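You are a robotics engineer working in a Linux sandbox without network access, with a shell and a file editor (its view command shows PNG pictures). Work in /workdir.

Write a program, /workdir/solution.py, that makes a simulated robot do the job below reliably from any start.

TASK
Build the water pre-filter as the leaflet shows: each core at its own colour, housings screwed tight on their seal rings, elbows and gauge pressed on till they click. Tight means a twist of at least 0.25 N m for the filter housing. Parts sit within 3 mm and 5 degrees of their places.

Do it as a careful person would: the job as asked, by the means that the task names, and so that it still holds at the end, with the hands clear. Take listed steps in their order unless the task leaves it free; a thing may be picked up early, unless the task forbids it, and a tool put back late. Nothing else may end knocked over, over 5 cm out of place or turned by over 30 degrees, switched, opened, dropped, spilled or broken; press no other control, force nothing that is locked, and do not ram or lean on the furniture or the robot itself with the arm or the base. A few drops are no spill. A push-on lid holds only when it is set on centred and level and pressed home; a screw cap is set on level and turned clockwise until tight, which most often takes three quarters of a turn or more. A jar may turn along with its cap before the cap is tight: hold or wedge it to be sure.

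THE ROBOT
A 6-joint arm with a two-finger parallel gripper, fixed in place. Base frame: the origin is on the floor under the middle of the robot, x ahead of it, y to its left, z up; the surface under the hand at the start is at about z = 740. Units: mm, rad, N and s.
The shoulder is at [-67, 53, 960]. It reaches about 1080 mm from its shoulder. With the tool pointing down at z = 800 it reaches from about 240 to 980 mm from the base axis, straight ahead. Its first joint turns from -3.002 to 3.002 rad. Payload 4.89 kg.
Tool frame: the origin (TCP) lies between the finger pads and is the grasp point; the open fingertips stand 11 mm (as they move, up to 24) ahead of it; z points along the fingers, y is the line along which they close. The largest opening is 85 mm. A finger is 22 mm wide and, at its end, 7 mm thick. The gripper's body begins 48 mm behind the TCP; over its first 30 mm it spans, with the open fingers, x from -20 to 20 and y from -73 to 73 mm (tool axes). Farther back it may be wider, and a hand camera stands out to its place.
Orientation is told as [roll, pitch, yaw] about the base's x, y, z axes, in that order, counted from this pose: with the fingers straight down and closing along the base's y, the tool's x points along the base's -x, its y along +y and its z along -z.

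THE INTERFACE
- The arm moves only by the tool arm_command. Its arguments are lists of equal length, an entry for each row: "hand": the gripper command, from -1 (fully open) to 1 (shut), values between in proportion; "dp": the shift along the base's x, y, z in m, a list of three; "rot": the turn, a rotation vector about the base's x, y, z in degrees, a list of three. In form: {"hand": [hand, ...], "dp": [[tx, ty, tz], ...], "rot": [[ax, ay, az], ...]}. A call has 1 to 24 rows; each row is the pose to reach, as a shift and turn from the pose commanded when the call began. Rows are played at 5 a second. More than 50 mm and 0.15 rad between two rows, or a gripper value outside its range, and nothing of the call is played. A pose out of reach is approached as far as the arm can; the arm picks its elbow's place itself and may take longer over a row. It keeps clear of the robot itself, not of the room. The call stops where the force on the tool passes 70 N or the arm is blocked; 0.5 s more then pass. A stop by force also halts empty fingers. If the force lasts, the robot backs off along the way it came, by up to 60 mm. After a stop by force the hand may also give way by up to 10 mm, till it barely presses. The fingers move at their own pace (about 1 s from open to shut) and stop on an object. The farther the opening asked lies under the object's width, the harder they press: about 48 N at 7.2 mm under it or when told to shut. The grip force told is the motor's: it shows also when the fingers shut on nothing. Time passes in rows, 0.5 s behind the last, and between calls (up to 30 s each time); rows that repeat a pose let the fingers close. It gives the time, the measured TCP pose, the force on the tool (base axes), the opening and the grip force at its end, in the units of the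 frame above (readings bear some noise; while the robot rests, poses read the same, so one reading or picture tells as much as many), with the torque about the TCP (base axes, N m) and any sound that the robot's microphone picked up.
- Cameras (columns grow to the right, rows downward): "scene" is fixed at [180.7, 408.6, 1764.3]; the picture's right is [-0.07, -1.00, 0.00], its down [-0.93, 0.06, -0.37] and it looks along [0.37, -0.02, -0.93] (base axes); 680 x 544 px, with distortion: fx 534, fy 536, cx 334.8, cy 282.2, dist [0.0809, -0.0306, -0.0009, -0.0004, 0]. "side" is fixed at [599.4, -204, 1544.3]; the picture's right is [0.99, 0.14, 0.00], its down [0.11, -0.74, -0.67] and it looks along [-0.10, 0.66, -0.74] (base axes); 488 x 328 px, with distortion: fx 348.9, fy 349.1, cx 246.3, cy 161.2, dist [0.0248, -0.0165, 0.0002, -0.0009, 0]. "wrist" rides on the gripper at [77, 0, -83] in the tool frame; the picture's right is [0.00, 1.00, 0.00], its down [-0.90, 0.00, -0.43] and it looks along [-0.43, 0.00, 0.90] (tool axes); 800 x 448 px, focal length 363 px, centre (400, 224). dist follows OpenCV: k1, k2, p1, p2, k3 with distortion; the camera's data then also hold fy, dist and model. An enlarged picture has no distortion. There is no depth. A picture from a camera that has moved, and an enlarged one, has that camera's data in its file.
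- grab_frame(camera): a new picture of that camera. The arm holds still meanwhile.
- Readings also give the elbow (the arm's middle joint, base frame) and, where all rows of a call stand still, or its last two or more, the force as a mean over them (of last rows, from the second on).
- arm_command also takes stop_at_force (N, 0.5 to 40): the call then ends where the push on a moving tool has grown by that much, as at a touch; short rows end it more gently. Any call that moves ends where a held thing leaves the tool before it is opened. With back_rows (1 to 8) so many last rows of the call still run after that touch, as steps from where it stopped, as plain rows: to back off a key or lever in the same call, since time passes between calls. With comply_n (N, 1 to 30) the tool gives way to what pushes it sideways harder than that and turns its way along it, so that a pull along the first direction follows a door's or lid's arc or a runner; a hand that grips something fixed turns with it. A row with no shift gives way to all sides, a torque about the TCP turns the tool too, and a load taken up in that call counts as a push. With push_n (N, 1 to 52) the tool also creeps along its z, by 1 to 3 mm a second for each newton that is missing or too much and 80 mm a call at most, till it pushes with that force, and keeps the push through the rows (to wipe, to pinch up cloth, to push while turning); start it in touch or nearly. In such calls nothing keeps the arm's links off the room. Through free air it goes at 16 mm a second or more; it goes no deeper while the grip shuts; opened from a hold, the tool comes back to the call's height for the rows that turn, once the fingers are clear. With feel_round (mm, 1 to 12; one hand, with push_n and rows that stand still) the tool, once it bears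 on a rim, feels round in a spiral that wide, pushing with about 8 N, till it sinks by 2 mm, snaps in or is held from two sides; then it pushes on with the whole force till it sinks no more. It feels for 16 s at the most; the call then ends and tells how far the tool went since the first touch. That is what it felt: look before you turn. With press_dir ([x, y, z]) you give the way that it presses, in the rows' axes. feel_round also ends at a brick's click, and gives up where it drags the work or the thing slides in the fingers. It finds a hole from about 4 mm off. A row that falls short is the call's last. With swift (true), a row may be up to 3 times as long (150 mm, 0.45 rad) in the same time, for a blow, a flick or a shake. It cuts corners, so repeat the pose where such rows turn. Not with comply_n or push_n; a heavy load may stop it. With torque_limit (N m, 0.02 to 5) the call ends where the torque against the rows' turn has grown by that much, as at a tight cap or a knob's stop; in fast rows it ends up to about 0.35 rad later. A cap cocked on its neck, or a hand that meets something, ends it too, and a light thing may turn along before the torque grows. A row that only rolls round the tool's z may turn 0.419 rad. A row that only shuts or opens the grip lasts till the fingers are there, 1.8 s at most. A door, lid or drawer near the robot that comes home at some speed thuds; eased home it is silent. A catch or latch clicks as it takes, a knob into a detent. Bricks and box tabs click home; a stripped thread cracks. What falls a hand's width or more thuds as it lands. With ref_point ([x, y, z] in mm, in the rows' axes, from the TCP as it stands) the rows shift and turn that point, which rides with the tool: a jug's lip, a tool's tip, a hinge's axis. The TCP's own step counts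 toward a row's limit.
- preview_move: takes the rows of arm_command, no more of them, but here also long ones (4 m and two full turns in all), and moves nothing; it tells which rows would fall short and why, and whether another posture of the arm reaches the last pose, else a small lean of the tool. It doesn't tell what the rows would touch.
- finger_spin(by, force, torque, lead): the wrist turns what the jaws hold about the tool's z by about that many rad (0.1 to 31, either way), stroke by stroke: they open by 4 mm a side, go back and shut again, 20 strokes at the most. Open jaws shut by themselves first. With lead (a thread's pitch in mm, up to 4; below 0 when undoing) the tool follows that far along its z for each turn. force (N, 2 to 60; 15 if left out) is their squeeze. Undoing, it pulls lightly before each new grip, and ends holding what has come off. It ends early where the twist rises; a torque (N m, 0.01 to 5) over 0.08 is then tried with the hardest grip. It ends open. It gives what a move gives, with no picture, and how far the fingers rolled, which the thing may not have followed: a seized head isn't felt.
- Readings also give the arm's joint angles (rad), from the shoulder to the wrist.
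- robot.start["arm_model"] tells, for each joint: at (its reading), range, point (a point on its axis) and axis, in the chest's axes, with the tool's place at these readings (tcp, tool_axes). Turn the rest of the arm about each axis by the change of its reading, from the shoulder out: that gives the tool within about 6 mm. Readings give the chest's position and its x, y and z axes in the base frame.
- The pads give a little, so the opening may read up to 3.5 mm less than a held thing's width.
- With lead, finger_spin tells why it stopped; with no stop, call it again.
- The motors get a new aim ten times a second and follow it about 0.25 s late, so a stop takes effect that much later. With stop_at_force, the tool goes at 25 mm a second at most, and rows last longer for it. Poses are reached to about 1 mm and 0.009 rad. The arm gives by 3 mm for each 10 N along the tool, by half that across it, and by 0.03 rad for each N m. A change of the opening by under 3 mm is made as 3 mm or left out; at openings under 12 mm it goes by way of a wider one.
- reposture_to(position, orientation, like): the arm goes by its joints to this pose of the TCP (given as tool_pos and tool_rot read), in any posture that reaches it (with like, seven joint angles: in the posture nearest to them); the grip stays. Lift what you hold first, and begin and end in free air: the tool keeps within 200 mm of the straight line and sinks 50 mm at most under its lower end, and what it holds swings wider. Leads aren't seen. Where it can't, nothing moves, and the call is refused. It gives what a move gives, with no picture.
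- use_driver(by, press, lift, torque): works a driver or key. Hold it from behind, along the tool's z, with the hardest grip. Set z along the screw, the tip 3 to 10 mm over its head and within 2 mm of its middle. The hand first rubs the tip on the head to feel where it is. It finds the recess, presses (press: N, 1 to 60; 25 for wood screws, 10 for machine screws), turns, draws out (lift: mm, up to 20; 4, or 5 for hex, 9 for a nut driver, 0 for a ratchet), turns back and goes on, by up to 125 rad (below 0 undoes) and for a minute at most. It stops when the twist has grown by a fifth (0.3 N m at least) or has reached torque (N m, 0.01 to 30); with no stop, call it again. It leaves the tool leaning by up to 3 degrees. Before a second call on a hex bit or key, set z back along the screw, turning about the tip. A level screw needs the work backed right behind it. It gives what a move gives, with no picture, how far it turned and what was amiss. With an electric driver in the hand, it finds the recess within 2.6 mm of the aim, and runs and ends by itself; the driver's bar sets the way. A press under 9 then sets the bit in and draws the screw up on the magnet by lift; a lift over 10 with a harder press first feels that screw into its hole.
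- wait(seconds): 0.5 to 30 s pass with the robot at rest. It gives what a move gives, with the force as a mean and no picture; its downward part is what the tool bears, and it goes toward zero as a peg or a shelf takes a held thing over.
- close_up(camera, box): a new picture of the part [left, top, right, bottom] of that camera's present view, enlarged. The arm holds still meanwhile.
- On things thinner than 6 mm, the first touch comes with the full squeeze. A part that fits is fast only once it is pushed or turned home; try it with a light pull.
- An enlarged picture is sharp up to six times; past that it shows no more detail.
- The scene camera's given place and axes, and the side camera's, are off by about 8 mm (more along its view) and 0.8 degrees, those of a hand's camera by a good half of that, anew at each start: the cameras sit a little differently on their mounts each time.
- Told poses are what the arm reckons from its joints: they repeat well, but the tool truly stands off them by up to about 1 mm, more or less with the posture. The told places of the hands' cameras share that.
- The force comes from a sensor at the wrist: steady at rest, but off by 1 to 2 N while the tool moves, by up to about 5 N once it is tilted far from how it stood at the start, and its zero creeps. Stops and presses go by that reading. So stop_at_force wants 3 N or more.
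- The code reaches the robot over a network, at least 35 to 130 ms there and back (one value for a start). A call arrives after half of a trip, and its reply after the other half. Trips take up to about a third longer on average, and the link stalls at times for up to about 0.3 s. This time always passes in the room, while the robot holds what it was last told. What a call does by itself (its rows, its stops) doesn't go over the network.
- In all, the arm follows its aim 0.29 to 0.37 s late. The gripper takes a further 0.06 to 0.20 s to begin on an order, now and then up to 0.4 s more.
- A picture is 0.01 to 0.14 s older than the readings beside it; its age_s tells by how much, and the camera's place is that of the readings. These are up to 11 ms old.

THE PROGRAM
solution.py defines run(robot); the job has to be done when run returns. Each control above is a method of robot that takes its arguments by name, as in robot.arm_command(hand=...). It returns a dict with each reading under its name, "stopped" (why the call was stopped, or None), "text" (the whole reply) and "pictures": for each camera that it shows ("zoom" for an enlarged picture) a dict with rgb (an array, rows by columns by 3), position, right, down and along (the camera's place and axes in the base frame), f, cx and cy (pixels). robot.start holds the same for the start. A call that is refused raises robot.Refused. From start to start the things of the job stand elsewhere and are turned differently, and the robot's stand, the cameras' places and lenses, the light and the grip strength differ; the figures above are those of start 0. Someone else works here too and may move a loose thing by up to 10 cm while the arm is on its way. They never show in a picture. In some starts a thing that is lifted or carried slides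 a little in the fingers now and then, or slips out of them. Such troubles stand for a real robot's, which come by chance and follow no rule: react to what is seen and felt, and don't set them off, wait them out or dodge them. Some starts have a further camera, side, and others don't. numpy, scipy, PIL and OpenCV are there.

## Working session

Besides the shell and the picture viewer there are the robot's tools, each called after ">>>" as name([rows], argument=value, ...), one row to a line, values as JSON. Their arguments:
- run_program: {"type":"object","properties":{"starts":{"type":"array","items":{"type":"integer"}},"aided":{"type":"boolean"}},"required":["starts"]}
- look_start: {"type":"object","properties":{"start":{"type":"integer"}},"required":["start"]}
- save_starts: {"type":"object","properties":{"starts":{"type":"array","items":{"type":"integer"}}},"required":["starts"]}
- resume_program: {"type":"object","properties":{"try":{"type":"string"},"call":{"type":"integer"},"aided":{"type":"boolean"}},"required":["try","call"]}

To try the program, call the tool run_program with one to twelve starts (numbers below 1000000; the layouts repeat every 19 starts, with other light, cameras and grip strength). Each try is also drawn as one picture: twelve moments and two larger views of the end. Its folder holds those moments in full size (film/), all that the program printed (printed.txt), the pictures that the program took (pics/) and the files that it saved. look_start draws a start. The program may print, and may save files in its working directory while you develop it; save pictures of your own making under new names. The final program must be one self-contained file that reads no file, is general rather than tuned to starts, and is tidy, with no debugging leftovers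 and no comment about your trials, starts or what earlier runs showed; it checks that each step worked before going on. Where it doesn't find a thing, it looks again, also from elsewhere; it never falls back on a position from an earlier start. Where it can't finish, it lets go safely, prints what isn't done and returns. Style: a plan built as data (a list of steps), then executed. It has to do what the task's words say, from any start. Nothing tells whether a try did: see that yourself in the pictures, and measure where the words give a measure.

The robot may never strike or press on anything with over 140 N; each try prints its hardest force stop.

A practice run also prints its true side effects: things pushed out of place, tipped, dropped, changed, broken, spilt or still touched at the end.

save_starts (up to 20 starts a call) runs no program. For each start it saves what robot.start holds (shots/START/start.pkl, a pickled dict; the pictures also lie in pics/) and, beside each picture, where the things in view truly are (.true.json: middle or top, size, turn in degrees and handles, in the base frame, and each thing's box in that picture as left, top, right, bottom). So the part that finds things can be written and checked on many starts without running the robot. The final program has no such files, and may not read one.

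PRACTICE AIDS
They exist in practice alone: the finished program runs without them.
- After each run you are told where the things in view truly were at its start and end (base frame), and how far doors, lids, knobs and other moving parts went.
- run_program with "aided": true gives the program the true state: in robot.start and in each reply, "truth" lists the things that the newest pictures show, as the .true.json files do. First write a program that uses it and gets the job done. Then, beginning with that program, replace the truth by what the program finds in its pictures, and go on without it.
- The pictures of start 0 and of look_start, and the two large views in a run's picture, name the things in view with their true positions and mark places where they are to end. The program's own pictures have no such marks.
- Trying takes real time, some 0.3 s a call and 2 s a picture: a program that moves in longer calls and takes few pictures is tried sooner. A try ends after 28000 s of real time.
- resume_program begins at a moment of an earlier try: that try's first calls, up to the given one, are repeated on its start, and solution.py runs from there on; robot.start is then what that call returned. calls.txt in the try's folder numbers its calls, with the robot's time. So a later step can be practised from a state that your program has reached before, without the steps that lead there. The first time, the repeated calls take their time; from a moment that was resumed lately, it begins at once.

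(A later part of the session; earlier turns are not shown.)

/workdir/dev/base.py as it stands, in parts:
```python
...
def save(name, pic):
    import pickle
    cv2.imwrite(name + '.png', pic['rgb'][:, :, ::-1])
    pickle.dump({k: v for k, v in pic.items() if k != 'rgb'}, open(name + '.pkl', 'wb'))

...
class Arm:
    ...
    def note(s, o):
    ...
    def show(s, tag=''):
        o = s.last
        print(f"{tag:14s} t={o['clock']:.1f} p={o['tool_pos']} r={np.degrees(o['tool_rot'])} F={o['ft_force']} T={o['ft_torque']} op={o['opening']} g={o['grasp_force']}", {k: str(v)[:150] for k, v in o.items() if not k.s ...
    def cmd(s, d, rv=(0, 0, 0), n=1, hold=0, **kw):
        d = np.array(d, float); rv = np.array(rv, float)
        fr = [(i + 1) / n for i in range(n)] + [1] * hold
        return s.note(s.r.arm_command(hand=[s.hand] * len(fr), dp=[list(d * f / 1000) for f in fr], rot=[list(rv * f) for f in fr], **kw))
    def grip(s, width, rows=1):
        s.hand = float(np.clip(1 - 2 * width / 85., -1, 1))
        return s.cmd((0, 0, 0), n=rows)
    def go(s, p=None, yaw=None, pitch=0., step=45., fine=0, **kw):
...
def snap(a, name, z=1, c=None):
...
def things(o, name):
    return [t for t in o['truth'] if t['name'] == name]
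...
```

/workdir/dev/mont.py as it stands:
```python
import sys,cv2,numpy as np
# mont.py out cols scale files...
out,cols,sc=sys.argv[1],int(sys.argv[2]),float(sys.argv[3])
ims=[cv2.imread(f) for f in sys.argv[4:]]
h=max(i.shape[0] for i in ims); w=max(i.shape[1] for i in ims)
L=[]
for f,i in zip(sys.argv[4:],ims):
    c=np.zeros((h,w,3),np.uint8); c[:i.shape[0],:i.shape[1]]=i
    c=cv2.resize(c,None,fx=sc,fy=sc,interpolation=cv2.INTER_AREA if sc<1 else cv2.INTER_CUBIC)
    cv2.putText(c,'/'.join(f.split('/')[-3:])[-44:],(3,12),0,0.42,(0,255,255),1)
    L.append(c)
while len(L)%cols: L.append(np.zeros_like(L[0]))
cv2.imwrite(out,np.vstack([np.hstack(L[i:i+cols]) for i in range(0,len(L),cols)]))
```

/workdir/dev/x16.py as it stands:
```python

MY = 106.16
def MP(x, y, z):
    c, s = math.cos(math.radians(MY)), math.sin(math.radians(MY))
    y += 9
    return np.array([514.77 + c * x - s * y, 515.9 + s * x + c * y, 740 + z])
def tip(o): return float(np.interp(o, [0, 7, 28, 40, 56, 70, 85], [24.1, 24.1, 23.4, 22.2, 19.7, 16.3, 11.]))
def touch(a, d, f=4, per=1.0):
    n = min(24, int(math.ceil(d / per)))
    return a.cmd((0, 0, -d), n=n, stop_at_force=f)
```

View /workdir/v/a.png

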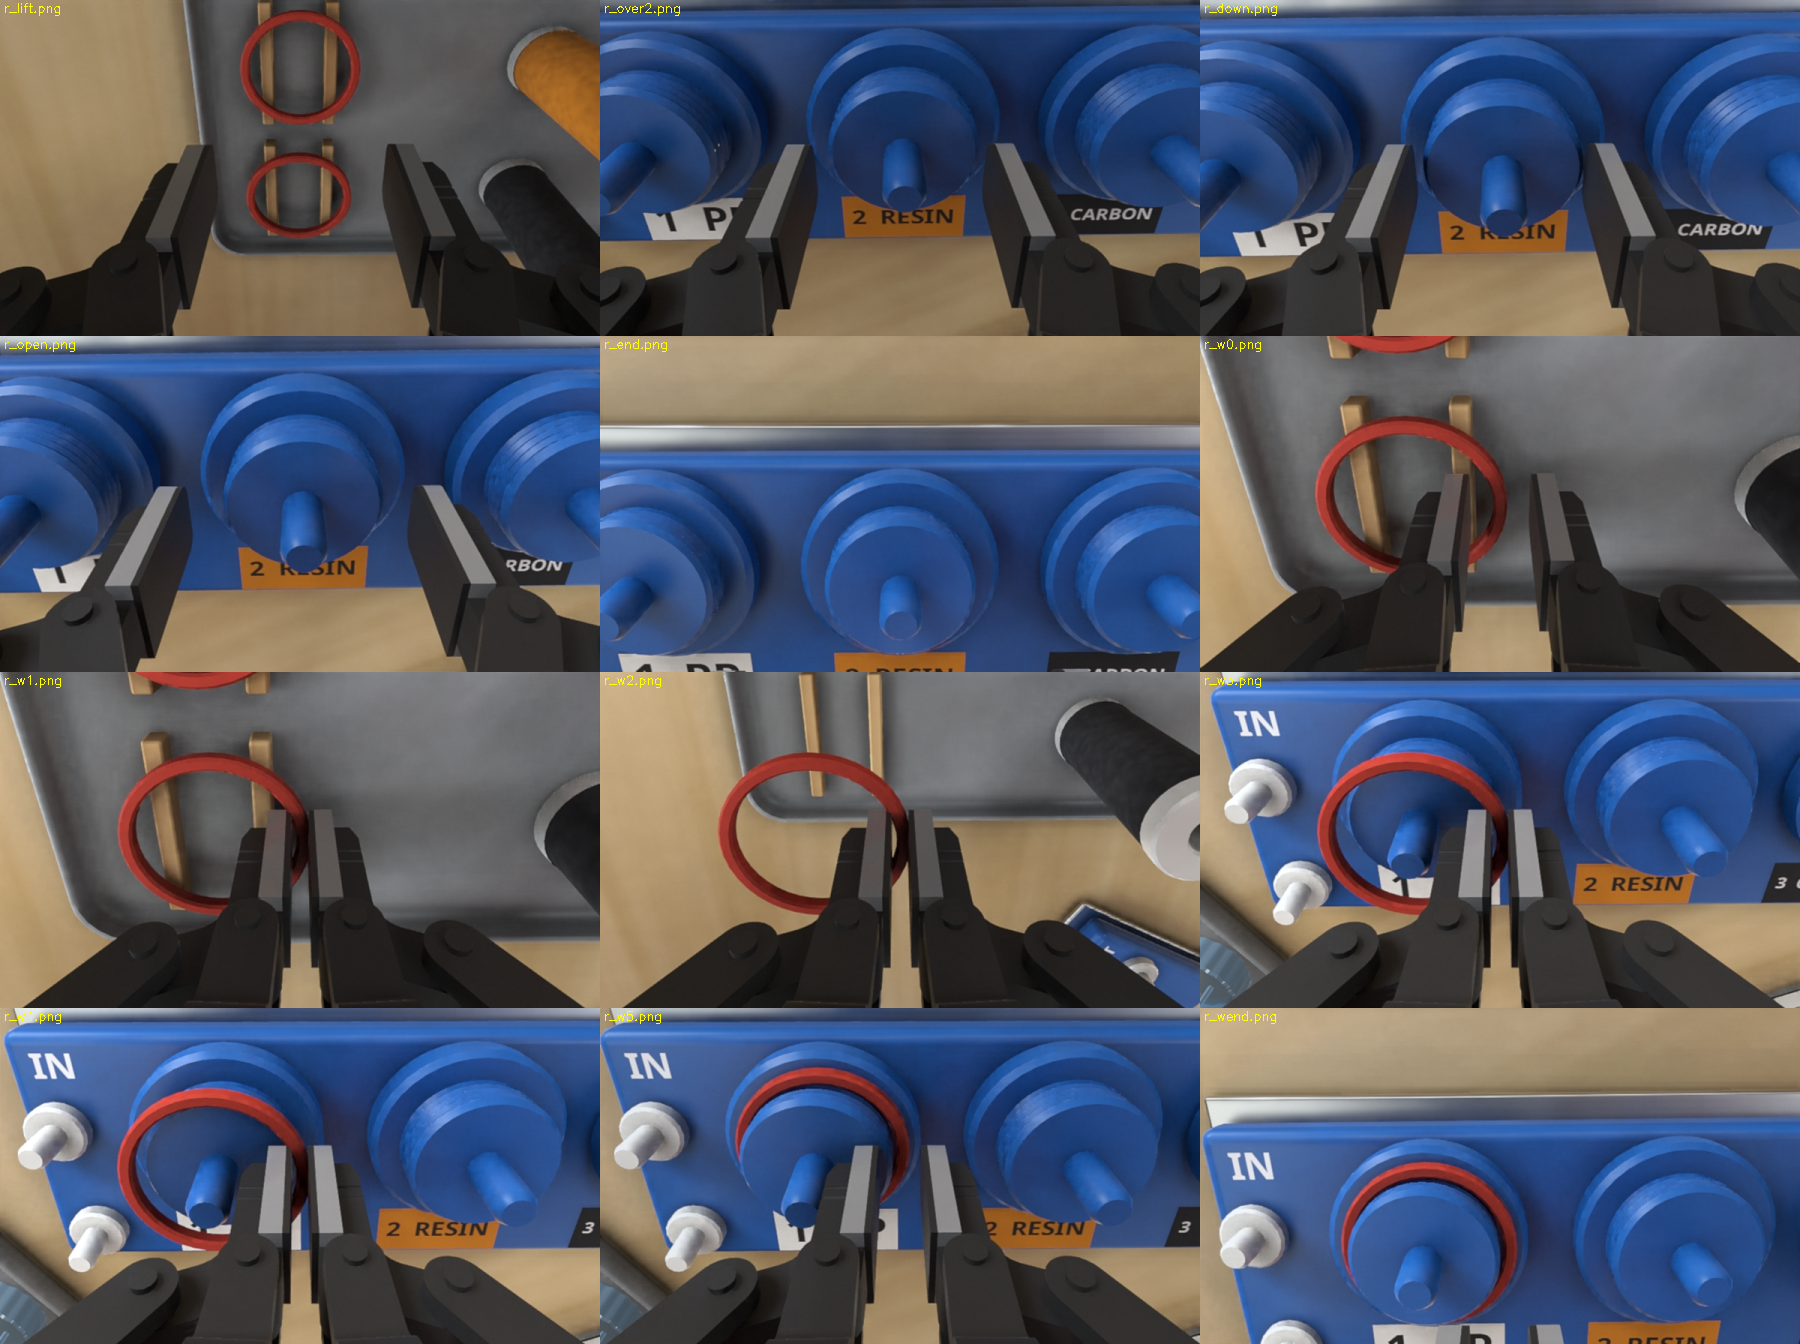

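```bash
cd /workdir && cat dev/base.py dev/x16.py > solution.py; cat >> solution.py <<'EOF'

def run(robot):
    a = Arm(robot, hand=0.7)
    Z = lambda n: snap(a, n, 1.5, (400, 300))
    a.go([a.p[0], a.p[1], 930])
    a.grip(60)
    a.go([222.5, 827.5, 930], 45)
    a.go([222.5, 827.5, 829 - 30 + tip(36)], 45); a.show('at core'); Z('c_0')
    a.grip(32); a.show('grip'); Z('c_1')
    a.go([222.5, 827.5, 920], 45); a.show('lifted'); snap(a, 'c_2')
    B = MP(-82, 0, 0)
    a.go([B[0], B[1], 920], 16)
    z0 = 740 + 85 - 30 + tip(36)
    a.go([B[0], B[1], z0 + 72], 16); a.show('over'); snap(a, 'c_3')
    touch(a, 10, 4, .5); a.show('down')
    touch(a, 10, 4, .5); a.show('down')
    touch(a, 8, 4, .4); a.show('down')
    print('bottom at', a.p[2] - z0)
    a.cmd((0, 0, -3), n=8); a.show('press')
    a.cmd((0, 0, 3), n=2); a.show('relax')
    a.grip(48); a.show('open')
    a.go([B[0], B[1], 930], 16); snap(a, 'c_4')
    print(things(a.last, 'white filter core'))
    a.grip(80)
    H = np.array([685.5, 337.5, 0])
    a.go(H + [0, 0, 930], 45)
    a.go(H + [0, 0, 845 - 30 + tip(55)], 45); a.show('at hous'); snap(a, 'h_0')
    a.grip(50); a.show('grip'); snap(a, 'h_1')
    z0 = 740 + 101 - 30 + tip(55)
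    a.go(H + [0, 0, z0 + 150], 45); a.show('lifted'); snap(a, 'h_2')
    a.go(B + [0, 0, z0 + 150 - 740], 106); snap(a, 'h_3')
    a.go(B + [0, 0, z0 + 54 - 740], 106, step=15); a.show('over'); snap(a, 'h_4')
    touch(a, 9, 4, .4); a.show('down'); print('bottom at', a.p[2] - z0)
    snap(a, 'h_5')
EOF
```

```text
(no output)
```

>>> resume_program(try="006_start16", call=33, aided=true)

```text
start 16: the program ran to its end; ended at 93 s after 34 calls; force stops 1, the hardest at 70 N; side effects: pf housing1 is still touched; picture: runs/007_start16/film.png
truly, at the start (base frame, mm): filter manifold middle [516.0, 517.0, 774.0], turned 106.0 degrees; seal ring middle [137.0, 742.0, 754.0], turned -45.0 degrees; white filter core middle [222.0, 827.0, 786.0], turned -45.0 degrees; seal ring middle [190.0, 689.0, 754.0], turned -45.0 degrees; orange filter core middle [275.0, 774.0, 786.0], turned -45.0 degrees; seal ring middle [243.0, 636.0, 754.0], turned -45.0 degrees; black filter core middle [328.0, 721.0, 786.0], turned -45.0 degrees; filter housing middle [685.0, 337.0, 794.0], turned -44.0 degrees; filter housing middle [791.0, 338.0, 794.0], turned -44.0 degrees; filter housing middle [792.0, 232.0, 794.0], turned -44.0 degrees; elbow fitting middle [690.0, 213.0, 761.0], turned -44.0 degrees; elbow fitting middle [733.0, 171.0, 761.0], turned -44.0 degrees; pressure gauge middle [638.0, 267.0, 762.0], turned -44.0 degrees; filter housing tray middle [756.0, 302.0, 748.0], turned -44.0 degrees
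truly, at the end (base frame, mm): filter manifold middle [516.0, 516.0, 774.0], turned 106.0 degrees; seal ring middle [137.0, 742.0, 754.0], turned -45.0 degrees; white filter core middle [528.0, 435.0, 830.0], turned -74.0 degrees; seal ring middle [191.0, 690.0, 754.0], turned -45.0 degrees; orange filter core middle [275.0, 774.0, 786.0], turned -45.0 degrees; seal ring middle [528.0, 435.0, 776.0], turned 16.0 degrees; black filter core middle [328.0, 721.0, 786.0], turned -45.0 degrees; filter housing middle [529.0, 435.0, 838.0], turned 17.0 degrees; filter housing middle [791.0, 338.0, 794.0], turned -44.0 degrees; filter housing middle [792.0, 232.0, 794.0], turned -44.0 degrees; elbow fitting middle [690.0, 213.0, 761.0], turned -44.0 degrees; elbow fitting middle [733.0, 171.0, 761.0], turned -44.0 degrees; pressure gauge middle [638.0, 267.0, 762.0], turned -44.0 degrees; filter housing tray middle [756.0, 302.0, 748.0], turned -44.0 degrees; pre-filter leaflet middle [663.0, 746.0, 873.0], turned -46.0 degrees; filter core tray middle [261.0, 760.0, 748.0], turned -45.0 degrees
 T=[-0.02, 0.07, 0.02] op=36.0 g=22.8 {'stops so far': '1, the hardest at 70 N'}
down           t=61.1 p=[529.1, 434.9, 879.6] r=[ 0.06  0.11 16.1 ] F=[0.6, 0.1, 0.1] T=[-0.01, 0.09, 0.01] op=36.0 g=22.5 {'stops so far': '1, the hardest at 70 N'}
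down           t=65.8 p=[529.0, 435.1, 869.7] r=[ 0.06  0.23 16.1 ] F=[0.6, -0.1, 0.1] T=[0.03, 0.09, 0.02] op=36.0 g=23.4 {'stops so far': '1, the hardest at 70 N'}
down           t=69.3 p=[529.0, 435.3, 866.1] r=[ 0.06  0.11 16.1 ] F=[0.7, 0.1, 1.0] T=[0.02, 0.08, 0.01] op=36.0 g=23.0 {'stopped': "stopped in row 14: the force on the tool changed by as much as was asked; the commanded pose now lies on the row's line, as far along as the tool got", 'stops so far': '1, the hardest at 70 N'}
bottom at 48.5
press          t=71.7 p=[528.9, 435.3, 866.1] r=[ 0.06  0.11 16.1 ] F=[-0.7, -1.1, 7.5] T=[0.02, 0.11, 0.01] op=36.0 g=22.8 {'stops so far': '1, the hardest at 70 N'}
relax          t=72.8 p=[528.9, 435.3, 866.1] r=[ 0.06  0.11 16.1 ] F=[0.5, -0.1, 1.0] T=[0.05, 0.05, 0.01] op=36.0 g=22.7 {'stops so far': '1, the hardest at 70 N'}
open           t=73.9 p=[528.9, 435.3, 866.1] r=[ 0.06  0.11 16.1 ] F=[0.6, 0.1, 0.6] T=[0.0, 0.1, 0.01] op=47.9 g=0.1 {'mean force': '[0.47, -0.01, 0.62]', 'stops so far': '1, the hardest at 70 N'}
[{'name': 'white filter core', 'centre': [528.0, 435.0, 830.0], 'size': [36.0, 34.0, 85.0], 'yaw': -74.0, 'tilt': 0, 'foot_top_z': [788.0, 873.0]}]
at hous        t=79.7 p=[685.2, 338.7, 834.8] r=[ 0.   -0.11 44.81] F=[0.4, -0.1, 0.4] T=[0.02, 0.06, 0.02] op=79.9 g=0.2 {'stops so far': '1, the hardest at 70 N'}
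grip           t=82.0 p=[685.3, 338.6, 835.3] r=[ 0.   -0.11 44.81] F=[0.3, -0.1, 0.6] T=[0.0, 0.04, 0.02] op=57.2 g=47.7 {'mean force': '[0.46, -0.22, 0.66]', 'stops so far': '1, the hardest at 70 N'}
lifted         t=83.7 p=[685.0, 337.0, 980.0] r=[ 0.23 -0.11 45.21] F=[0.2, 0.0, -1.5] T=[0.0, 0.03, -0.01] op=57.2 g=47.0 {'stops so far': '1, the hardest at 70 N'}
over           t=88.3 p=[529.4, 434.7, 885.4] r=[ -0.17   0.   106.23] F=[0.1, 0.0, -0.3] T=[0.0, 0.02, 0.02] op=57.2 g=47.6 {'stops so far': '1, the hardest at 70 N'}
down           t=92.5 p=[528.3, 435.6, 879.0] r=[  0.06  -0.23 106.28] F=[-1.4, 1.9, 0.1] T=[0.02, 0.08, 0.01] op=57.2 g=47.6 {'stopped': "stopped in row 18: the force on the tool changed by as much as was asked; the commanded pose now lies on the row's line, as far along as the tool got", 'stops so far': '1, the hardest at 70 N'}
bottom at 48.143749999999955
```

```bash
cd /workdir && d=$(ls -d runs/*|tail -1); echo $d; cut -c1-220 $d/printed.txt; cd $d; python3 ../../dev/mont.py ../../v/a.png 3 0.75 c_*.png h_*.png
```

```text
runs/007_start16
at core        t=48.3 p=[222.9, 827.7, 822.0] r=[ 0.17  0.11 44.98] F=[0.5, 0.1, 0.8] T=[-0.02, 0.07, 0.02] op=60.5 g=0.0 {'stops so far': '1, the hardest at 70 N'}
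grip           t=50.6 p=[223.0, 827.7, 822.2] r=[ 0.17  0.11 44.98] F=[0.3, 0.2, 1.0] T=[-0.02, 0.05, 0.02] op=36.0 g=22.6 {'mean force': '[0.47, 0.19, 0.9]', 'stops so far': '1, the hardest at 70 N'}
lifted         t=52.1 p=[222.6, 827.6, 919.7] r=[-0.17  0.11 44.98] F=[0.5, -0.1, -0.6] T=[0.03, 0.08, 0.0] op=36.0 g=22.8 {'stops so far': '1, the hardest at 70 N'}
over           t=56.3 p=[529.0, 434.9, 888.7] r=[ 0.06  0.23 16.1 ] F=[0.5, 0.2, -0.1] T=[-0.02, 0.07, 0.02] op=36.0 g=22.8 {'stops so far': '1, the hardest at 70 N'}
down           t=61.1 p=[529.1, 434.9, 879.6] r=[ 0.06  0.11 16.1 ] F=[0.6, 0.1, 0.1] T=[-0.01, 0.09, 0.01] op=36.0 g=22.5 {'stops so far': '1, the hardest at 70 N'}
down           t=65.8 p=[529.0, 435.1, 869.7] r=[ 0.06  0.23 16.1 ] F=[0.6, -0.1, 0.1] T=[0.03, 0.09, 0.02] op=36.0 g=23.4 {'stops so far': '1, the hardest at 70 N'}
down           t=69.3 p=[529.0, 435.3, 866.1] r=[ 0.06  0.11 16.1 ] F=[0.7, 0.1, 1.0] T=[0.02, 0.08, 0.01] op=36.0 g=23.0 {'stopped': "stopped in row 14: the force on the tool changed by as much as was asked; the command
bottom at 48.5
press          t=71.7 p=[528.9, 435.3, 866.1] r=[ 0.06  0.11 16.1 ] F=[-0.7, -1.1, 7.5] T=[0.02, 0.11, 0.01] op=36.0 g=22.8 {'stops so far': '1, the hardest at 70 N'}
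relax          t=72.8 p=[528.9, 435.3, 866.1] r=[ 0.06  0.11 16.1 ] F=[0.5, -0.1, 1.0] T=[0.05, 0.05, 0.01] op=36.0 g=22.7 {'stops so far': '1, the hardest at 70 N'}
open           t=73.9 p=[528.9, 435.3, 866.1] r=[ 0.06  0.11 16.1 ] F=[0.6, 0.1, 0.6] T=[0.0, 0.1, 0.01] op=47.9 g=0.1 {'mean force': '[0.47, -0.01, 0.62]', 'stops so far': '1, the hardest at 70 N'}
[{'name': 'white filter core', 'centre': [528.0, 435.0, 830.0], 'size': [36.0, 34.0, 85.0], 'yaw': -74.0, 'tilt': 0, 'foot_top_z': [788.0, 873.0]}]
at hous        t=79.7 p=[685.2, 338.7, 834.8] r=[ 0.   -0.11 44.81] F=[0.4, -0.1, 0.4] T=[0.02, 0.06, 0.02] op=79.9 g=0.2 {'stops so far': '1, the hardest at 70 N'}
grip           t=82.0 p=[685.3, 338.6, 835.3] r=[ 0.   -0.11 44.81] F=[0.3, -0.1, 0.6] T=[0.0, 0.04, 0.02] op=57.2 g=47.7 {'mean force': '[0.46, -0.22, 0.66]', 'stops so far': '1, the hardest at 70 N'}
lifted         t=83.7 p=[685.0, 337.0, 980.0] r=[ 0.23 -0.11 45.21] F=[0.2, 0.0, -1.5] T=[0.0, 0.03, -0.01] op=57.2 g=47.0 {'stops so far': '1, the hardest at 70 N'}
over           t=88.3 p=[529.4, 434.7, 885.4] r=[ -0.17   0.   106.23] F=[0.1, 0.0, -0.3] T=[0.0, 0.02, 0.02] op=57.2 g=47.6 {'stops so far': '1, the hardest at 70 N'}
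down           t=92.5 p=[528.3, 435.6, 879.0] r=[  0.06  -0.23 106.28] F=[-1.4, 1.9, 0.1] T=[0.02, 0.08, 0.01] op=57.2 g=47.6 {'stopped': "stopped in row 18: the force on the tool changed by as much as was asked; the com
bottom at 48.143749999999955
```

View /workdir/v/a.png

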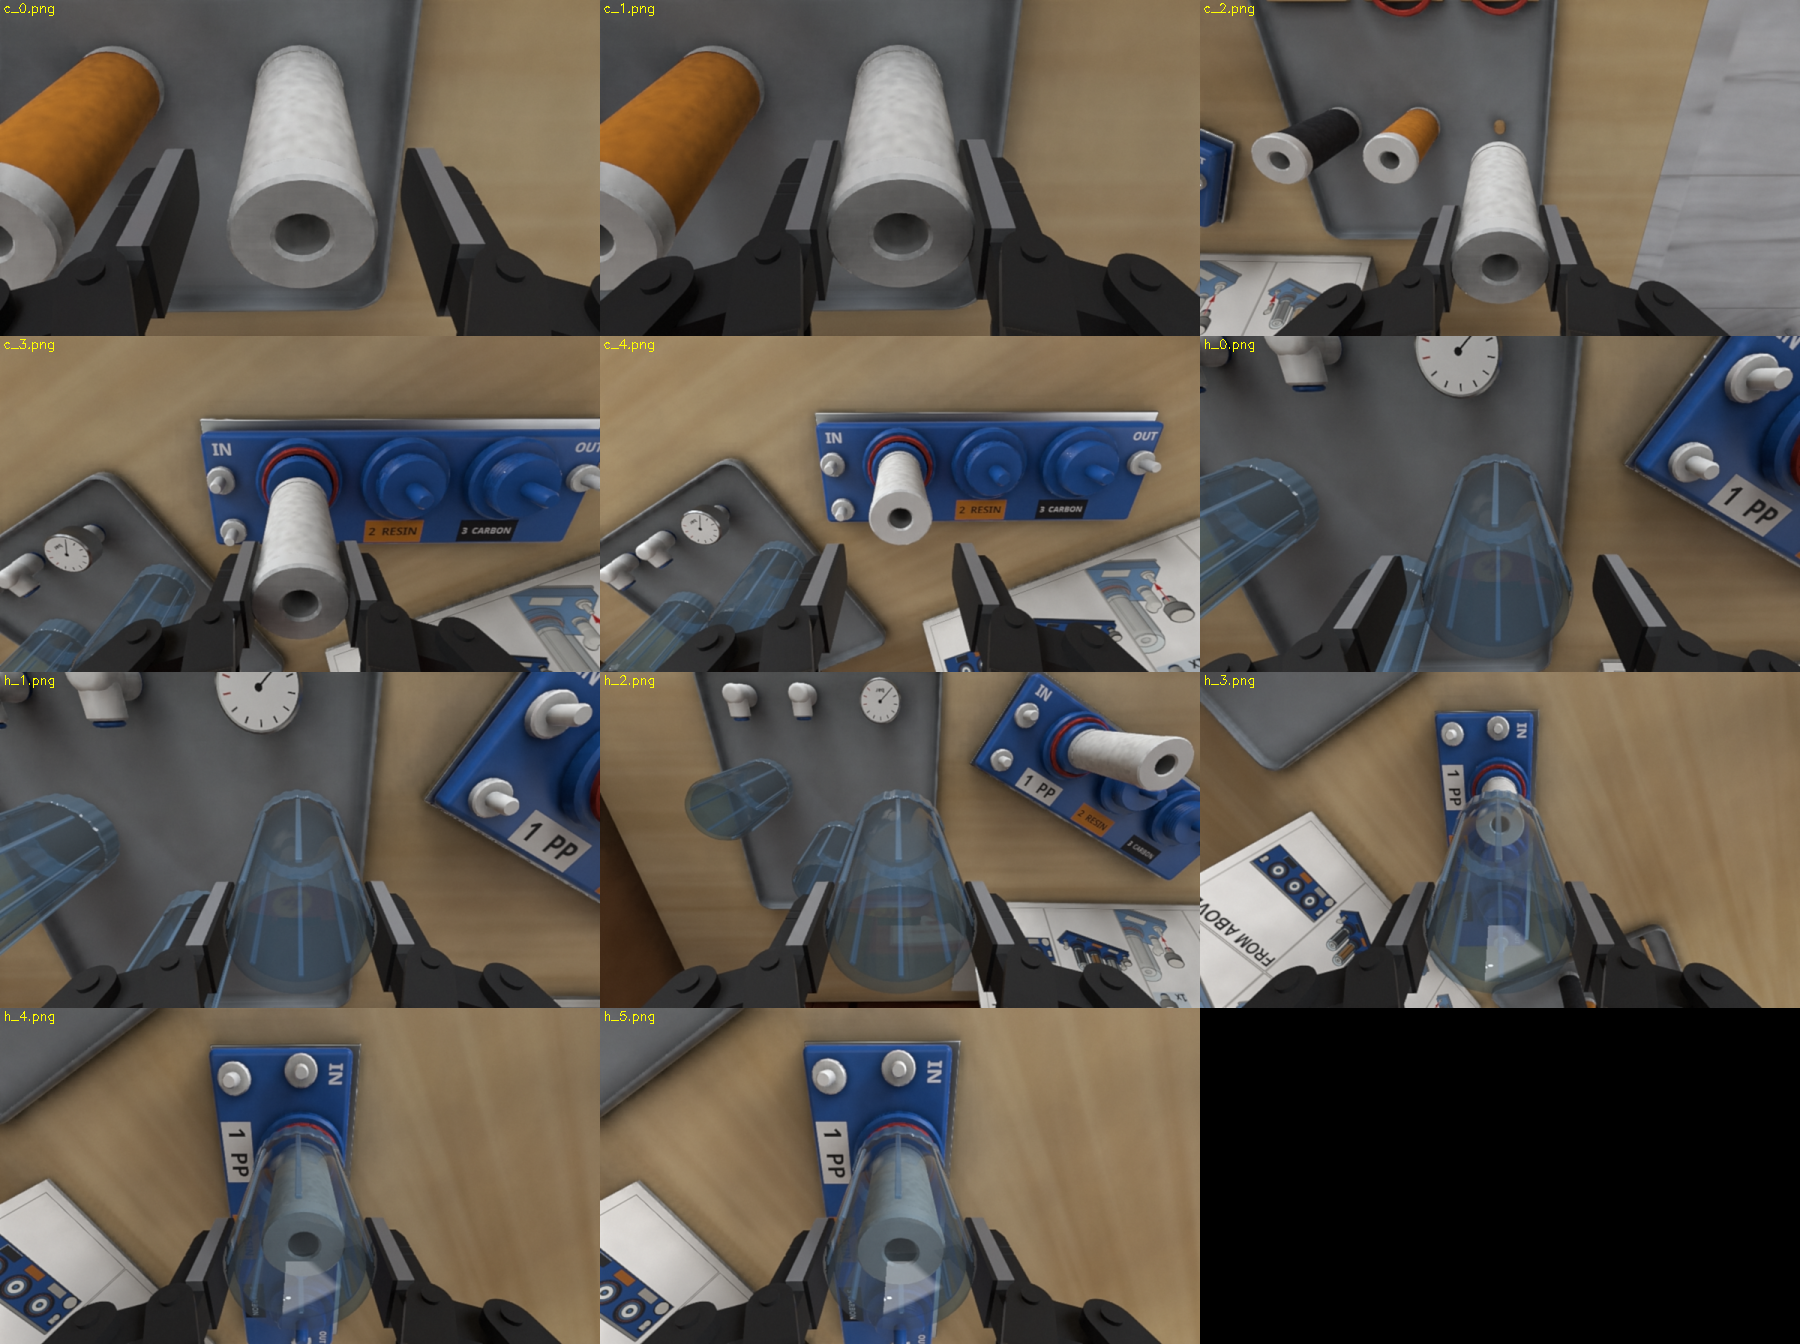

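```bash
cd /workdir && sed -i "s/not k.startswith('stopped in') and k not in (/not k.startswith('stopped in') and k not in ('stops so far','mean force',/; s/str(v)\[:150\]/str(v)[:90]/" dev/base.py && cat dev/base.py dev/x16.py > solution.py; cat >> solution.py <<'EOF'

def run(robot):
    a = Arm(robot, hand=1 - 100 / 85)
    a.show('start')
    a.cmd((0, 0, -2), n=5); a.show('press')
    for i in range(6):
        o = a.cmd((0, 0, 0), (0, 0, -36), n=5, push_n=8, torque_limit=0.3); a.show('turn')
        if i == 0: print(o['text'])
        if o['stopped']: break
    snap(a, 'h_1')
    for t in a.last['truth']: pass
    o = robot.grab_frame(camera='wrist'); print([t for t in o['truth'] if 'housing' in t['name'] or 'manif' in t['name']])
    for i in range(3):
        o = a.note(robot.finger_spin(by=3.0, force=25, torque=0.35, lead=3)); a.show('spin'); print(o['text'][-300:])
        o = robot.grab_frame(camera='wrist'); print([(t['centre'], t['yaw'], t['foot_top_z']) for t in o['truth'] if 'housing' in t['name'] or 'manif' in t['name']])
        save(f'h_s{i}', o['pictures']['wrist'])
EOF
```

```text
(no output)
```

>>> resume_program(try="007_start16", call=67, aided=true)

```text
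start 16: the program ran to its end; ended at 179 s after 15 calls; force stops 0; side effects: none; picture: runs/008_start16/film.png
truly, at the start (base frame, mm): filter manifold middle [516.0, 517.0, 774.0], turned 106.0 degrees; seal ring middle [137.0, 742.0, 754.0], turned -45.0 degrees; white filter core middle [222.0, 827.0, 786.0], turned -45.0 degrees; seal ring middle [190.0, 689.0, 754.0], turned -45.0 degrees; orange filter core middle [275.0, 774.0, 786.0], turned -45.0 degrees; seal ring middle [243.0, 636.0, 754.0], turned -45.0 degrees; black filter core middle [328.0, 721.0, 786.0], turned -45.0 degrees; filter housing middle [685.0, 337.0, 794.0], turned -44.0 degrees; filter housing middle [791.0, 338.0, 794.0], turned -44.0 degrees; filter housing middle [792.0, 232.0, 794.0], turned -44.0 degrees; elbow fitting middle [690.0, 213.0, 761.0], turned -44.0 degrees; elbow fitting middle [733.0, 171.0, 761.0], turned -44.0 degrees; pressure gauge middle [638.0, 267.0, 762.0], turned -44.0 degrees; filter housing tray middle [756.0, 302.0, 748.0], turned -44.0 degrees
truly, at the end (base frame, mm): filter manifold middle [516.0, 516.0, 774.0], turned 106.0 degrees; seal ring middle [137.0, 742.0, 754.0], turned -45.0 degrees; white filter core middle [529.0, 434.0, 830.0], turned -74.0 degrees; seal ring middle [191.0, 690.0, 754.0], turned -45.0 degrees; orange filter core middle [275.0, 774.0, 786.0], turned -45.0 degrees; seal ring middle [528.0, 435.0, 776.0], turned 17.0 degrees; black filter core middle [328.0, 721.0, 786.0], turned -45.0 degrees; filter housing middle [529.0, 435.0, 832.0], turned 10.0 degrees; filter housing middle [791.0, 338.0, 794.0], turned -44.0 degrees; filter housing middle [792.0, 232.0, 794.0], turned -44.0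 degrees; elbow fitting middle [690.0, 213.0, 761.0], turned -44.0 degrees; elbow fitting middle [733.0, 171.0, 761.0], turned -44.0 degrees; pressure gauge middle [638.0, 267.0, 762.0], turned -44.0 degrees; filter housing tray middle [756.0, 302.0, 748.0], turned -44.0 degrees; pre-filter leaflet middle [663.0, 746.0, 873.0], turned -46.0 degrees; filter core tray middle [261.0, 760.0, 748.0], turned -45.0 degrees
.0, 101.0], 'yaw': -44.0, 'tilt': 0, 'foot_top_z': [744.0, 845.0]}, {'name': 'filter housing', 'centre': [792.0, 232.0, 794.0], 'size': [57.0, 57.0, 101.0], 'yaw': -44.0, 'tilt': 0, 'foot_top_z': [744.0, 845.0]}, {'name': 'filter housing tray', 'centre': [756.0, 302.0, 748.0], 'size': [240.0, 300.0, 16.0], 'yaw': -44.0, 'tilt': 0, 'foot_top_z': [740.0, 756.0]}]
spin           t=127.9 p=[528.5, 434.1, 883.9] r=[   0.      0.   -101.59] F=[0.3, 0.0, -0.2] T=[0.0, 0.04, 0.02] op=70.9 g=0.0 {'fingers rolled': '3.002', 'strokes': '3'}
4, 0.02]
opening: 70.9
grasp_force: 0.0
joint angles: [0.536, 0.476, 0.0, 1.667, 2.142, 1.569, 2.307]
elbow: [224.0, 105.0, 1338.0]
chest position: [0.0, -0.1, 959.9]
chest axes: [[1.0, 0.0, 0.0], [0.0, 1.0, 0.0], [0.0, 0.0, 1.0]]
stops so far: 1, the hardest at 70 N
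fingers rolled: 3.002
strokes: 3
[([516.0, 516.0, 774.0], 106.0, [740.0, 808.0]), ([529.0, 435.0, 835.0], -6.0, [785.0, 886.0]), ([791.0, 338.0, 794.0], -44.0, [744.0, 845.0]), ([792.0, 232.0, 794.0], -44.0, [744.0, 845.0]), ([756.0, 302.0, 748.0], -44.0, [740.0, 756.0])]
spin           t=153.8 p=[528.7, 434.5, 883.5] r=[  0.23   0.   -93.62] F=[0.7, -0.4, 0.0] T=[0.05, 0.11, 0.0] op=70.9 g=0.1 {'fingers rolled': '3.002', 'strokes': '3'}
11, 0.0]
opening: 70.9
grasp_force: 0.1
joint angles: [0.538, 0.476, 0.0, 1.667, 2.147, 1.573, 2.171]
elbow: [223.8, 106.1, 1338.1]
chest position: [0.0, -0.1, 959.9]
chest axes: [[1.0, 0.0, 0.0], [0.0, 1.0, 0.0], [0.0, 0.0, 1.0]]
stops so far: 1, the hardest at 70 N
fingers rolled: 3.002
strokes: 3
[([516.0, 516.0, 774.0], 106.0, [740.0, 808.0]), ([529.0, 435.0, 834.0], -178.0, [783.0, 884.0]), ([791.0, 338.0, 794.0], -44.0, [744.0, 845.0]), ([792.0, 232.0, 794.0], -44.0, [744.0, 845.0]), ([756.0, 302.0, 748.0], -44.0, [740.0, 756.0])]
spin           t=178.7 p=[528.7, 434.1, 883.0] r=[  0.4   -0.29 -85.49] F=[0.5, -0.1, -0.1] T=[0.02, 0.1, 0.02] op=70.9 g=0.1 {'fingers rolled': '3.002', 'strokes': '3'}
.1, 0.02]
opening: 70.9
grasp_force: 0.1
joint angles: [0.539, 0.476, 0.0, 1.669, 2.149, 1.58, 2.032]
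elbow: [223.8, 106.1, 1338.1]
chest position: [0.0, -0.1, 959.9]
chest axes: [[1.0, 0.0, 0.0], [0.0, 1.0, 0.0], [0.0, 0.0, 1.0]]
stops so far: 1, the hardest at 70 N
fingers rolled: 3.002
strokes: 3
[([516.0, 516.0, 774.0], 106.0, [740.0, 808.0]), ([529.0, 435.0, 832.0], 10.0, [782.0, 883.0]), ([791.0, 338.0, 794.0], -44.0, [744.0, 845.0]), ([792.0, 232.0, 794.0], -44.0, [744.0, 845.0]), ([756.0, 302.0, 748.0], -44.0, [740.0, 756.0])]
```

```bash
cd /workdir && d=$(ls -d runs/*|tail -1); echo $d; cut -c1-420 $d/printed.txt; tail -3 runs/007_start16/calls.txt
```

```text
runs/008_start16
start          t=90.1 p=[528.6, 435.2, 886.6] r=[  0.    -0.11 106.23] F=[-1.8, 1.4, -1.4] T=[0.0, 0.19, 0.01] op=56.9 g=45.8 {'taken': '', 'arm_model': "{'at': [-0.21799, 0.13195, 0.0, 1.68843, 1.8202, 1.57097, -0.21799], 'range': [[-2.96706, "}
press          t=91.9 p=[528.6, 435.2, 886.6] r=[  0.    -0.11 106.23] F=[-2.8, 2.3, 4.2] T=[-0.05, 0.23, 0.0] op=56.9 g=46.0 {}
turn           t=93.6 p=[529.1, 435.1, 886.3] r=[ 0.   -0.11 70.42] F=[-3.0, 1.7, 6.0] T=[-0.03, 0.13, 0.04] op=56.9 g=46.6 {}
clock: 93.6
tool_pos: [529.1, 435.1, 886.3]
tool_rot: [0.0, -0.002, 1.229]
ft_force: [-3.0, 1.7, 6.0]
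ft_torque: [-0.03, 0.13, 0.04]
opening: 56.9
grasp_force: 46.6
joint angles: [0.536, 0.475, 0.0, 1.662, 2.138, 1.571, -0.691]
elbow: [223.0, 105.0, 1337.9]
joints allow a turn about the tool's z of: [3.665, -2.269]
chest position: [-0.2, -0.1, 959.9]
chest axes: [[1.0, 0.0, 0.0002], [0.0, 1.0, 0.0], [-0.0002, 0.0, 1.0]]
stops so far: 1, the hardest at 70 N
turn           t=95.3 p=[529.3, 434.7, 886.1] r=[ 0.   -0.11 34.21] F=[-3.3, 1.3, 6.0] T=[-0.03, 0.12, 0.08] op=56.9 g=45.8 {}
turn           t=97.0 p=[529.4, 434.3, 885.8] r=[-0.11 -0.11 -1.89] F=[-2.2, -0.5, 8.1] T=[-0.07, 0.21, 0.06] op=56.9 g=45.6 {}
turn           t=98.8 p=[529.4, 433.9, 885.5] r=[ -0.06  -0.11 -37.7 ] F=[-2.5, -0.6, 5.9] T=[-0.02, 0.09, 0.04] op=56.9 g=46.6 {}
turn           t=100.5 p=[529.1, 433.7, 885.2] r=[ -0.11  -0.11 -73.68] F=[-5.4, -2.7, 8.7] T=[-0.02, 0.1, 0.05] op=56.9 g=46.1 {}
turn           t=102.2 p=[528.8, 433.8, 885.0] r=[  -0.11   -0.17 -109.61] F=[-4.9, -2.5, 6.2] T=[-0.02, 0.1, 0.05] op=56.9 g=46.3 {}
[{'name': 'filter manifold', 'centre': [516.0, 516.0, 774.0], 'size': [320.0, 110.0, 68.0], 'yaw': 106.0, 'tilt': 0, 'foot_top_z': [740.0, 808.0]}, {'name': 'filter housing', 'centre': [529.0, 435.0, 837.0], 'size': [57.0, 57.0, 101.0], 'yaw': 166.0, 'tilt': 0, 'foot_top_z': [786.0, 887.0]}, {'name': 'filter housing', 'centre': [791.0, 338.0, 794.0], 'size': [57.0, 57.0, 101.0], 'yaw': -44.0, 'tilt': 0, 'foot_top_z':
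spin           t=127.9 p=[528.5, 434.1, 883.9] r=[   0.      0.   -101.59] F=[0.3, 0.0, -0.2] T=[0.0, 0.04, 0.02] op=70.9 g=0.0 {'fingers rolled': '3.002', 'strokes': '3'}
4, 0.02]
opening: 70.9
grasp_force: 0.0
joint angles: [0.536, 0.476, 0.0, 1.667, 2.142, 1.569, 2.307]
elbow: [224.0, 105.0, 1338.0]
chest position: [0.0, -0.1, 959.9]
chest axes: [[1.0, 0.0, 0.0], [0.0, 1.0, 0.0], [0.0, 0.0, 1.0]]
stops so far: 1, the hardest at 70 N
fingers rolled: 3.002
strokes: 3
[([516.0, 516.0, 774.0], 106.0, [740.0, 808.0]), ([529.0, 435.0, 835.0], -6.0, [785.0, 886.0]), ([791.0, 338.0, 794.0], -44.0, [744.0, 845.0]), ([792.0, 232.0, 794.0], -44.0, [744.0, 845.0]), ([756.0, 302.0, 748.0], -44.0, [740.0, 756.0])]
spin           t=153.8 p=[528.7, 434.5, 883.5] r=[  0.23   0.   -93.62] F=[0.7, -0.4, 0.0] T=[0.05, 0.11, 0.0] op=70.9 g=0.1 {'fingers rolled': '3.002', 'strokes': '3'}
11, 0.0]
opening: 70.9
grasp_force: 0.1
joint angles: [0.538, 0.476, 0.0, 1.667, 2.147, 1.573, 2.171]
elbow: [223.8, 106.1, 1338.1]
chest position: [0.0, -0.1, 959.9]
chest axes: [[1.0, 0.0, 0.0], [0.0, 1.0, 0.0], [0.0, 0.0, 1.0]]
stops so far: 1, the hardest at 70 N
fingers rolled: 3.002
strokes: 3
[([516.0, 516.0, 774.0], 106.0, [740.0, 808.0]), ([529.0, 435.0, 834.0], -178.0, [783.0, 884.0]), ([791.0, 338.0, 794.0], -44.0, [744.0, 845.0]), ([792.0, 232.0, 794.0], -44.0, [744.0, 845.0]), ([756.0, 302.0, 748.0], -44.0, [740.0, 756.0])]
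spin           t=178.7 p=[528.7, 434.1, 883.0] r=[  0.4   -0.29 -85.49] F=[0.5, -0.1, -0.1] T=[0.02, 0.1, 0.02] op=70.9 g=0.1 {'fingers rolled': '3.002', 'strokes': '3'}
.1, 0.02]
opening: 70.9
grasp_force: 0.1
joint angles: [0.539, 0.476, 0.0, 1.669, 2.149, 1.58, 2.032]
elbow: [223.8, 106.1, 1338.1]
chest position: [0.0, -0.1, 959.9]
chest axes: [[1.0, 0.0, 0.0], [0.0, 1.0, 0.0], [0.0, 0.0, 1.0]]
stops so far: 1, the hardest at 70 N
fingers rolled: 3.002
strokes: 3
[([516.0, 516.0, 774.0], 106.0, [740.0, 808.0]), ([529.0, 435.0, 832.0], 10.0, [782.0, 883.0]), ([791.0, 338.0, 794.0], -44.0, [744.0, 845.0]), ([792.0, 232.0, 794.0], -44.0, [744.0, 845.0]), ([756.0, 302.0, 748.0], -44.0, [740.0, 756.0])]
65 88.4 s grab_frame
66 92.5 s arm_command
67 92.6 s grab_frame
```

```bash
cd /workdir && tail -1 runs/008_start16/calls.txt; cat dev/base.py dev/x16.py > solution.py; cat >> solution.py <<'EOF'

def tr(robot):
    o = robot.grab_frame(camera='wrist'); print([(t['name'][-8:], t['centre'], t['yaw'], t['foot_top_z']) for t in o['truth'] if t['centre'][0] < 600 and t['centre'][0] > 400])
    return o
def run(robot):
    a = Arm(robot, hand=1 - 142 / 85)
    a.show('start')
    B = np.array([529.0, 434.5, 0])
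    for s in range(3):
        a.go(B + [0, 0, a.p[2] if s else 878], 190); a.show('back')
        a.grip(50); a.show('grip')
        done = False
        for i in range(14):
            o = a.cmd((0, 0, 0), (0, 0, -20), n=5, hold=2, push_n=8, torque_limit=0.45); a.show('turn')
            if o['stopped'] or abs(o['ft_torque'][2]) > 0.4: done = True; break
        tr(robot)
        if done:
            for i in range(6):
                o = a.cmd((0, 0, 0), (0, 0, -2), n=2, hold=2); a.show('more')
                if abs(o['ft_torque'][2]) > 0.6: break
            tr(robot)
        a.grip(68); a.show('open')
        if done: break
    a.go(B + [0, 0, 940]); o = tr(robot); save('h_end', o['pictures']['wrist'])
EOF
```

```text
82 178.8 s grab_frame
```

>>> resume_program(try="008_start16", call=82, aided=true)

```text
start 16: the program ran to its end; ended at 246 s after 33 calls; force stops 0; side effects: none; picture: runs/009_start16/film.png
truly, at the start (base frame, mm): filter manifold middle [516.0, 517.0, 774.0], turned 106.0 degrees; seal ring middle [137.0, 742.0, 754.0], turned -45.0 degrees; white filter core middle [222.0, 827.0, 786.0], turned -45.0 degrees; seal ring middle [190.0, 689.0, 754.0], turned -45.0 degrees; orange filter core middle [275.0, 774.0, 786.0], turned -45.0 degrees; seal ring middle [243.0, 636.0, 754.0], turned -45.0 degrees; black filter core middle [328.0, 721.0, 786.0], turned -45.0 degrees; filter housing middle [685.0, 337.0, 794.0], turned -44.0 degrees; filter housing middle [791.0, 338.0, 794.0], turned -44.0 degrees; filter housing middle [792.0, 232.0, 794.0], turned -44.0 degrees; elbow fitting middle [690.0, 213.0, 761.0], turned -44.0 degrees; elbow fitting middle [733.0, 171.0, 761.0], turned -44.0 degrees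; pressure gauge middle [638.0, 267.0, 762.0], turned -44.0 degrees; filter housing tray middle [756.0, 302.0, 748.0], turned -44.0 degrees
truly, at the end (base frame, mm): filter manifold middle [516.0, 516.0, 774.0], turned 106.0 degrees; seal ring middle [137.0, 742.0, 754.0], turned -45.0 degrees; white filter core middle [528.0, 434.0, 830.0], turned -74.0 degrees; seal ring middle [191.0, 690.0, 754.0], turned -45.0 degrees; orange filter core middle [275.0, 774.0, 786.0], turned -45.0 degrees; seal ring middle [528.0, 435.0, 776.0], turned 16.0 degrees; black filter core middle [328.0, 721.0, 786.0], turned -45.0 degrees; filter housing middle [528.0, 434.0, 829.0], turned 14.0 degrees; filter housing middle [791.0, 338.0, 794.0], turned -44.0 degrees; filter housing middle [792.0, 232.0, 794.0], turned -44.0 degrees; elbow fitting middle [690.0, 213.0, 761.0], turned -44.0 degrees; elbow fitting middle [733.0, 171.0, 761.0], turned -44.0 degrees; pressure gauge middle [638.0, 267.0, 762.0], turned -44.0 degrees; filter housing tray middle [756.0, 302.0, 748.0], turned -44.0 degrees; pre-filter leaflet middle [663.0, 746.0, 873.0], turned -46.0 degrees
           t=219.3 p=[529.1, 435.1, 876.2] r=[  0.     0.52 -89.38] F=[-1.7, 1.7, 5.8] T=[0.08, -0.05, 0.04] op=57.2 g=47.5 {}
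[('manifold', [516.0, 516.0, 774.0], 106.0, [740.0, 808.0]), ('ter core', [529.0, 434.0, 830.0], -74.0, [788.0, 873.0]), ('eal ring', [529.0, 435.0, 776.0], 17.0, [774.0, 779.0]), (' housing', [529.0, 435.0, 830.0], 90.0, [780.0, 881.0])]
open           t=221.0 p=[529.1, 435.1, 876.2] r=[  0.     0.52 -89.5 ] F=[0.3, -0.1, -0.2] T=[-0.01, 0.07, 0.0] op=68.0 g=0.0 {}
back           t=229.6 p=[528.5, 434.3, 876.3] r=[   0.     -0.29 -169.77] F=[0.5, 0.0, -0.3] T=[0.01, 0.09, 0.01] op=68.0 g=0.1 {}
grip           t=231.8 p=[529.1, 434.4, 875.8] r=[  -0.11   -0.23 -169.77] F=[2.6, 2.1, 0.2] T=[0.03, 0.11, 0.0] op=56.5 g=37.1 {}
turn           t=233.9 p=[529.1, 434.4, 875.7] r=[ -0.11  -0.11 170.51] F=[-1.3, -0.5, 8.3] T=[0.02, 0.05, 0.04] op=56.5 g=37.4 {}
turn           t=236.0 p=[529.0, 434.3, 875.5] r=[ -0.11  -0.11 150.4 ] F=[-1.2, -0.8, 10.0] T=[-0.11, 0.44, 0.05] op=56.5 g=37.5 {}
turn           t=238.2 p=[529.0, 434.2, 875.3] r=[ -0.11  -0.11 130.23] F=[-1.4, -0.6, 10.6] T=[-0.23, 0.57, 0.03] op=56.5 g=37.4 {}
turn           t=239.8 p=[528.9, 433.8, 875.4] r=[ -0.23  -0.11 114.99] F=[1.1, -0.7, 0.6] T=[0.07, 0.08, -0.48] op=56.5 g=37.6 {'stopped': 'stopped in row 6: the torque grew by the amount asked; the commanded pose is now the measu'}
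[('manifold', [516.0, 516.0, 774.0], 106.0, [740.0, 808.0]), ('ter core', [529.0, 434.0, 830.0], -74.0, [788.0, 873.0]), ('eal ring', [529.0, 435.0, 776.0], 17.0, [774.0, 779.0]), (' housing', [529.0, 435.0, 829.0], 15.0, [779.0, 880.0])]
more           t=241.5 p=[528.2, 433.6, 875.3] r=[ -0.11   0.   115.11] F=[-3.7, -2.8, 2.0] T=[-0.07, 0.22, 0.48] op=56.2 g=36.9 {}
more           t=243.0 p=[528.1, 433.6, 875.3] r=[ -0.11   0.11 114.76] F=[-1.5, -2.9, 0.4] T=[-0.13, 0.55, 1.32] op=56.2 g=36.8 {}
[('manifold', [516.0, 516.0, 774.0], 106.0, [740.0, 808.0]), ('ter core', [528.0, 434.0, 831.0], -74.0, [788.0, 873.0]), ('eal ring', [528.0, 435.0, 776.0], 16.0, [774.0, 779.0]), (' housing', [528.0, 434.0, 829.0], 14.0, [779.0, 880.0])]
open           t=244.2 p=[528.8, 434.3, 875.5] r=[ -0.11   0.11 112.19] F=[0.1, -0.7, -0.3] T=[0.1, 0.01, 0.01] op=68.4 g=0.0 {}
[('manifold', [516.0, 516.0, 774.0], 106.0, [740.0, 808.0]), ('ter core', [528.0, 434.0, 830.0], -74.0, [788.0, 873.0]), ('eal ring', [528.0, 435.0, 776.0], 16.0, [774.0, 779.0]), (' housing', [528.0, 434.0, 829.0], 14.0, [779.0, 880.0])]
```

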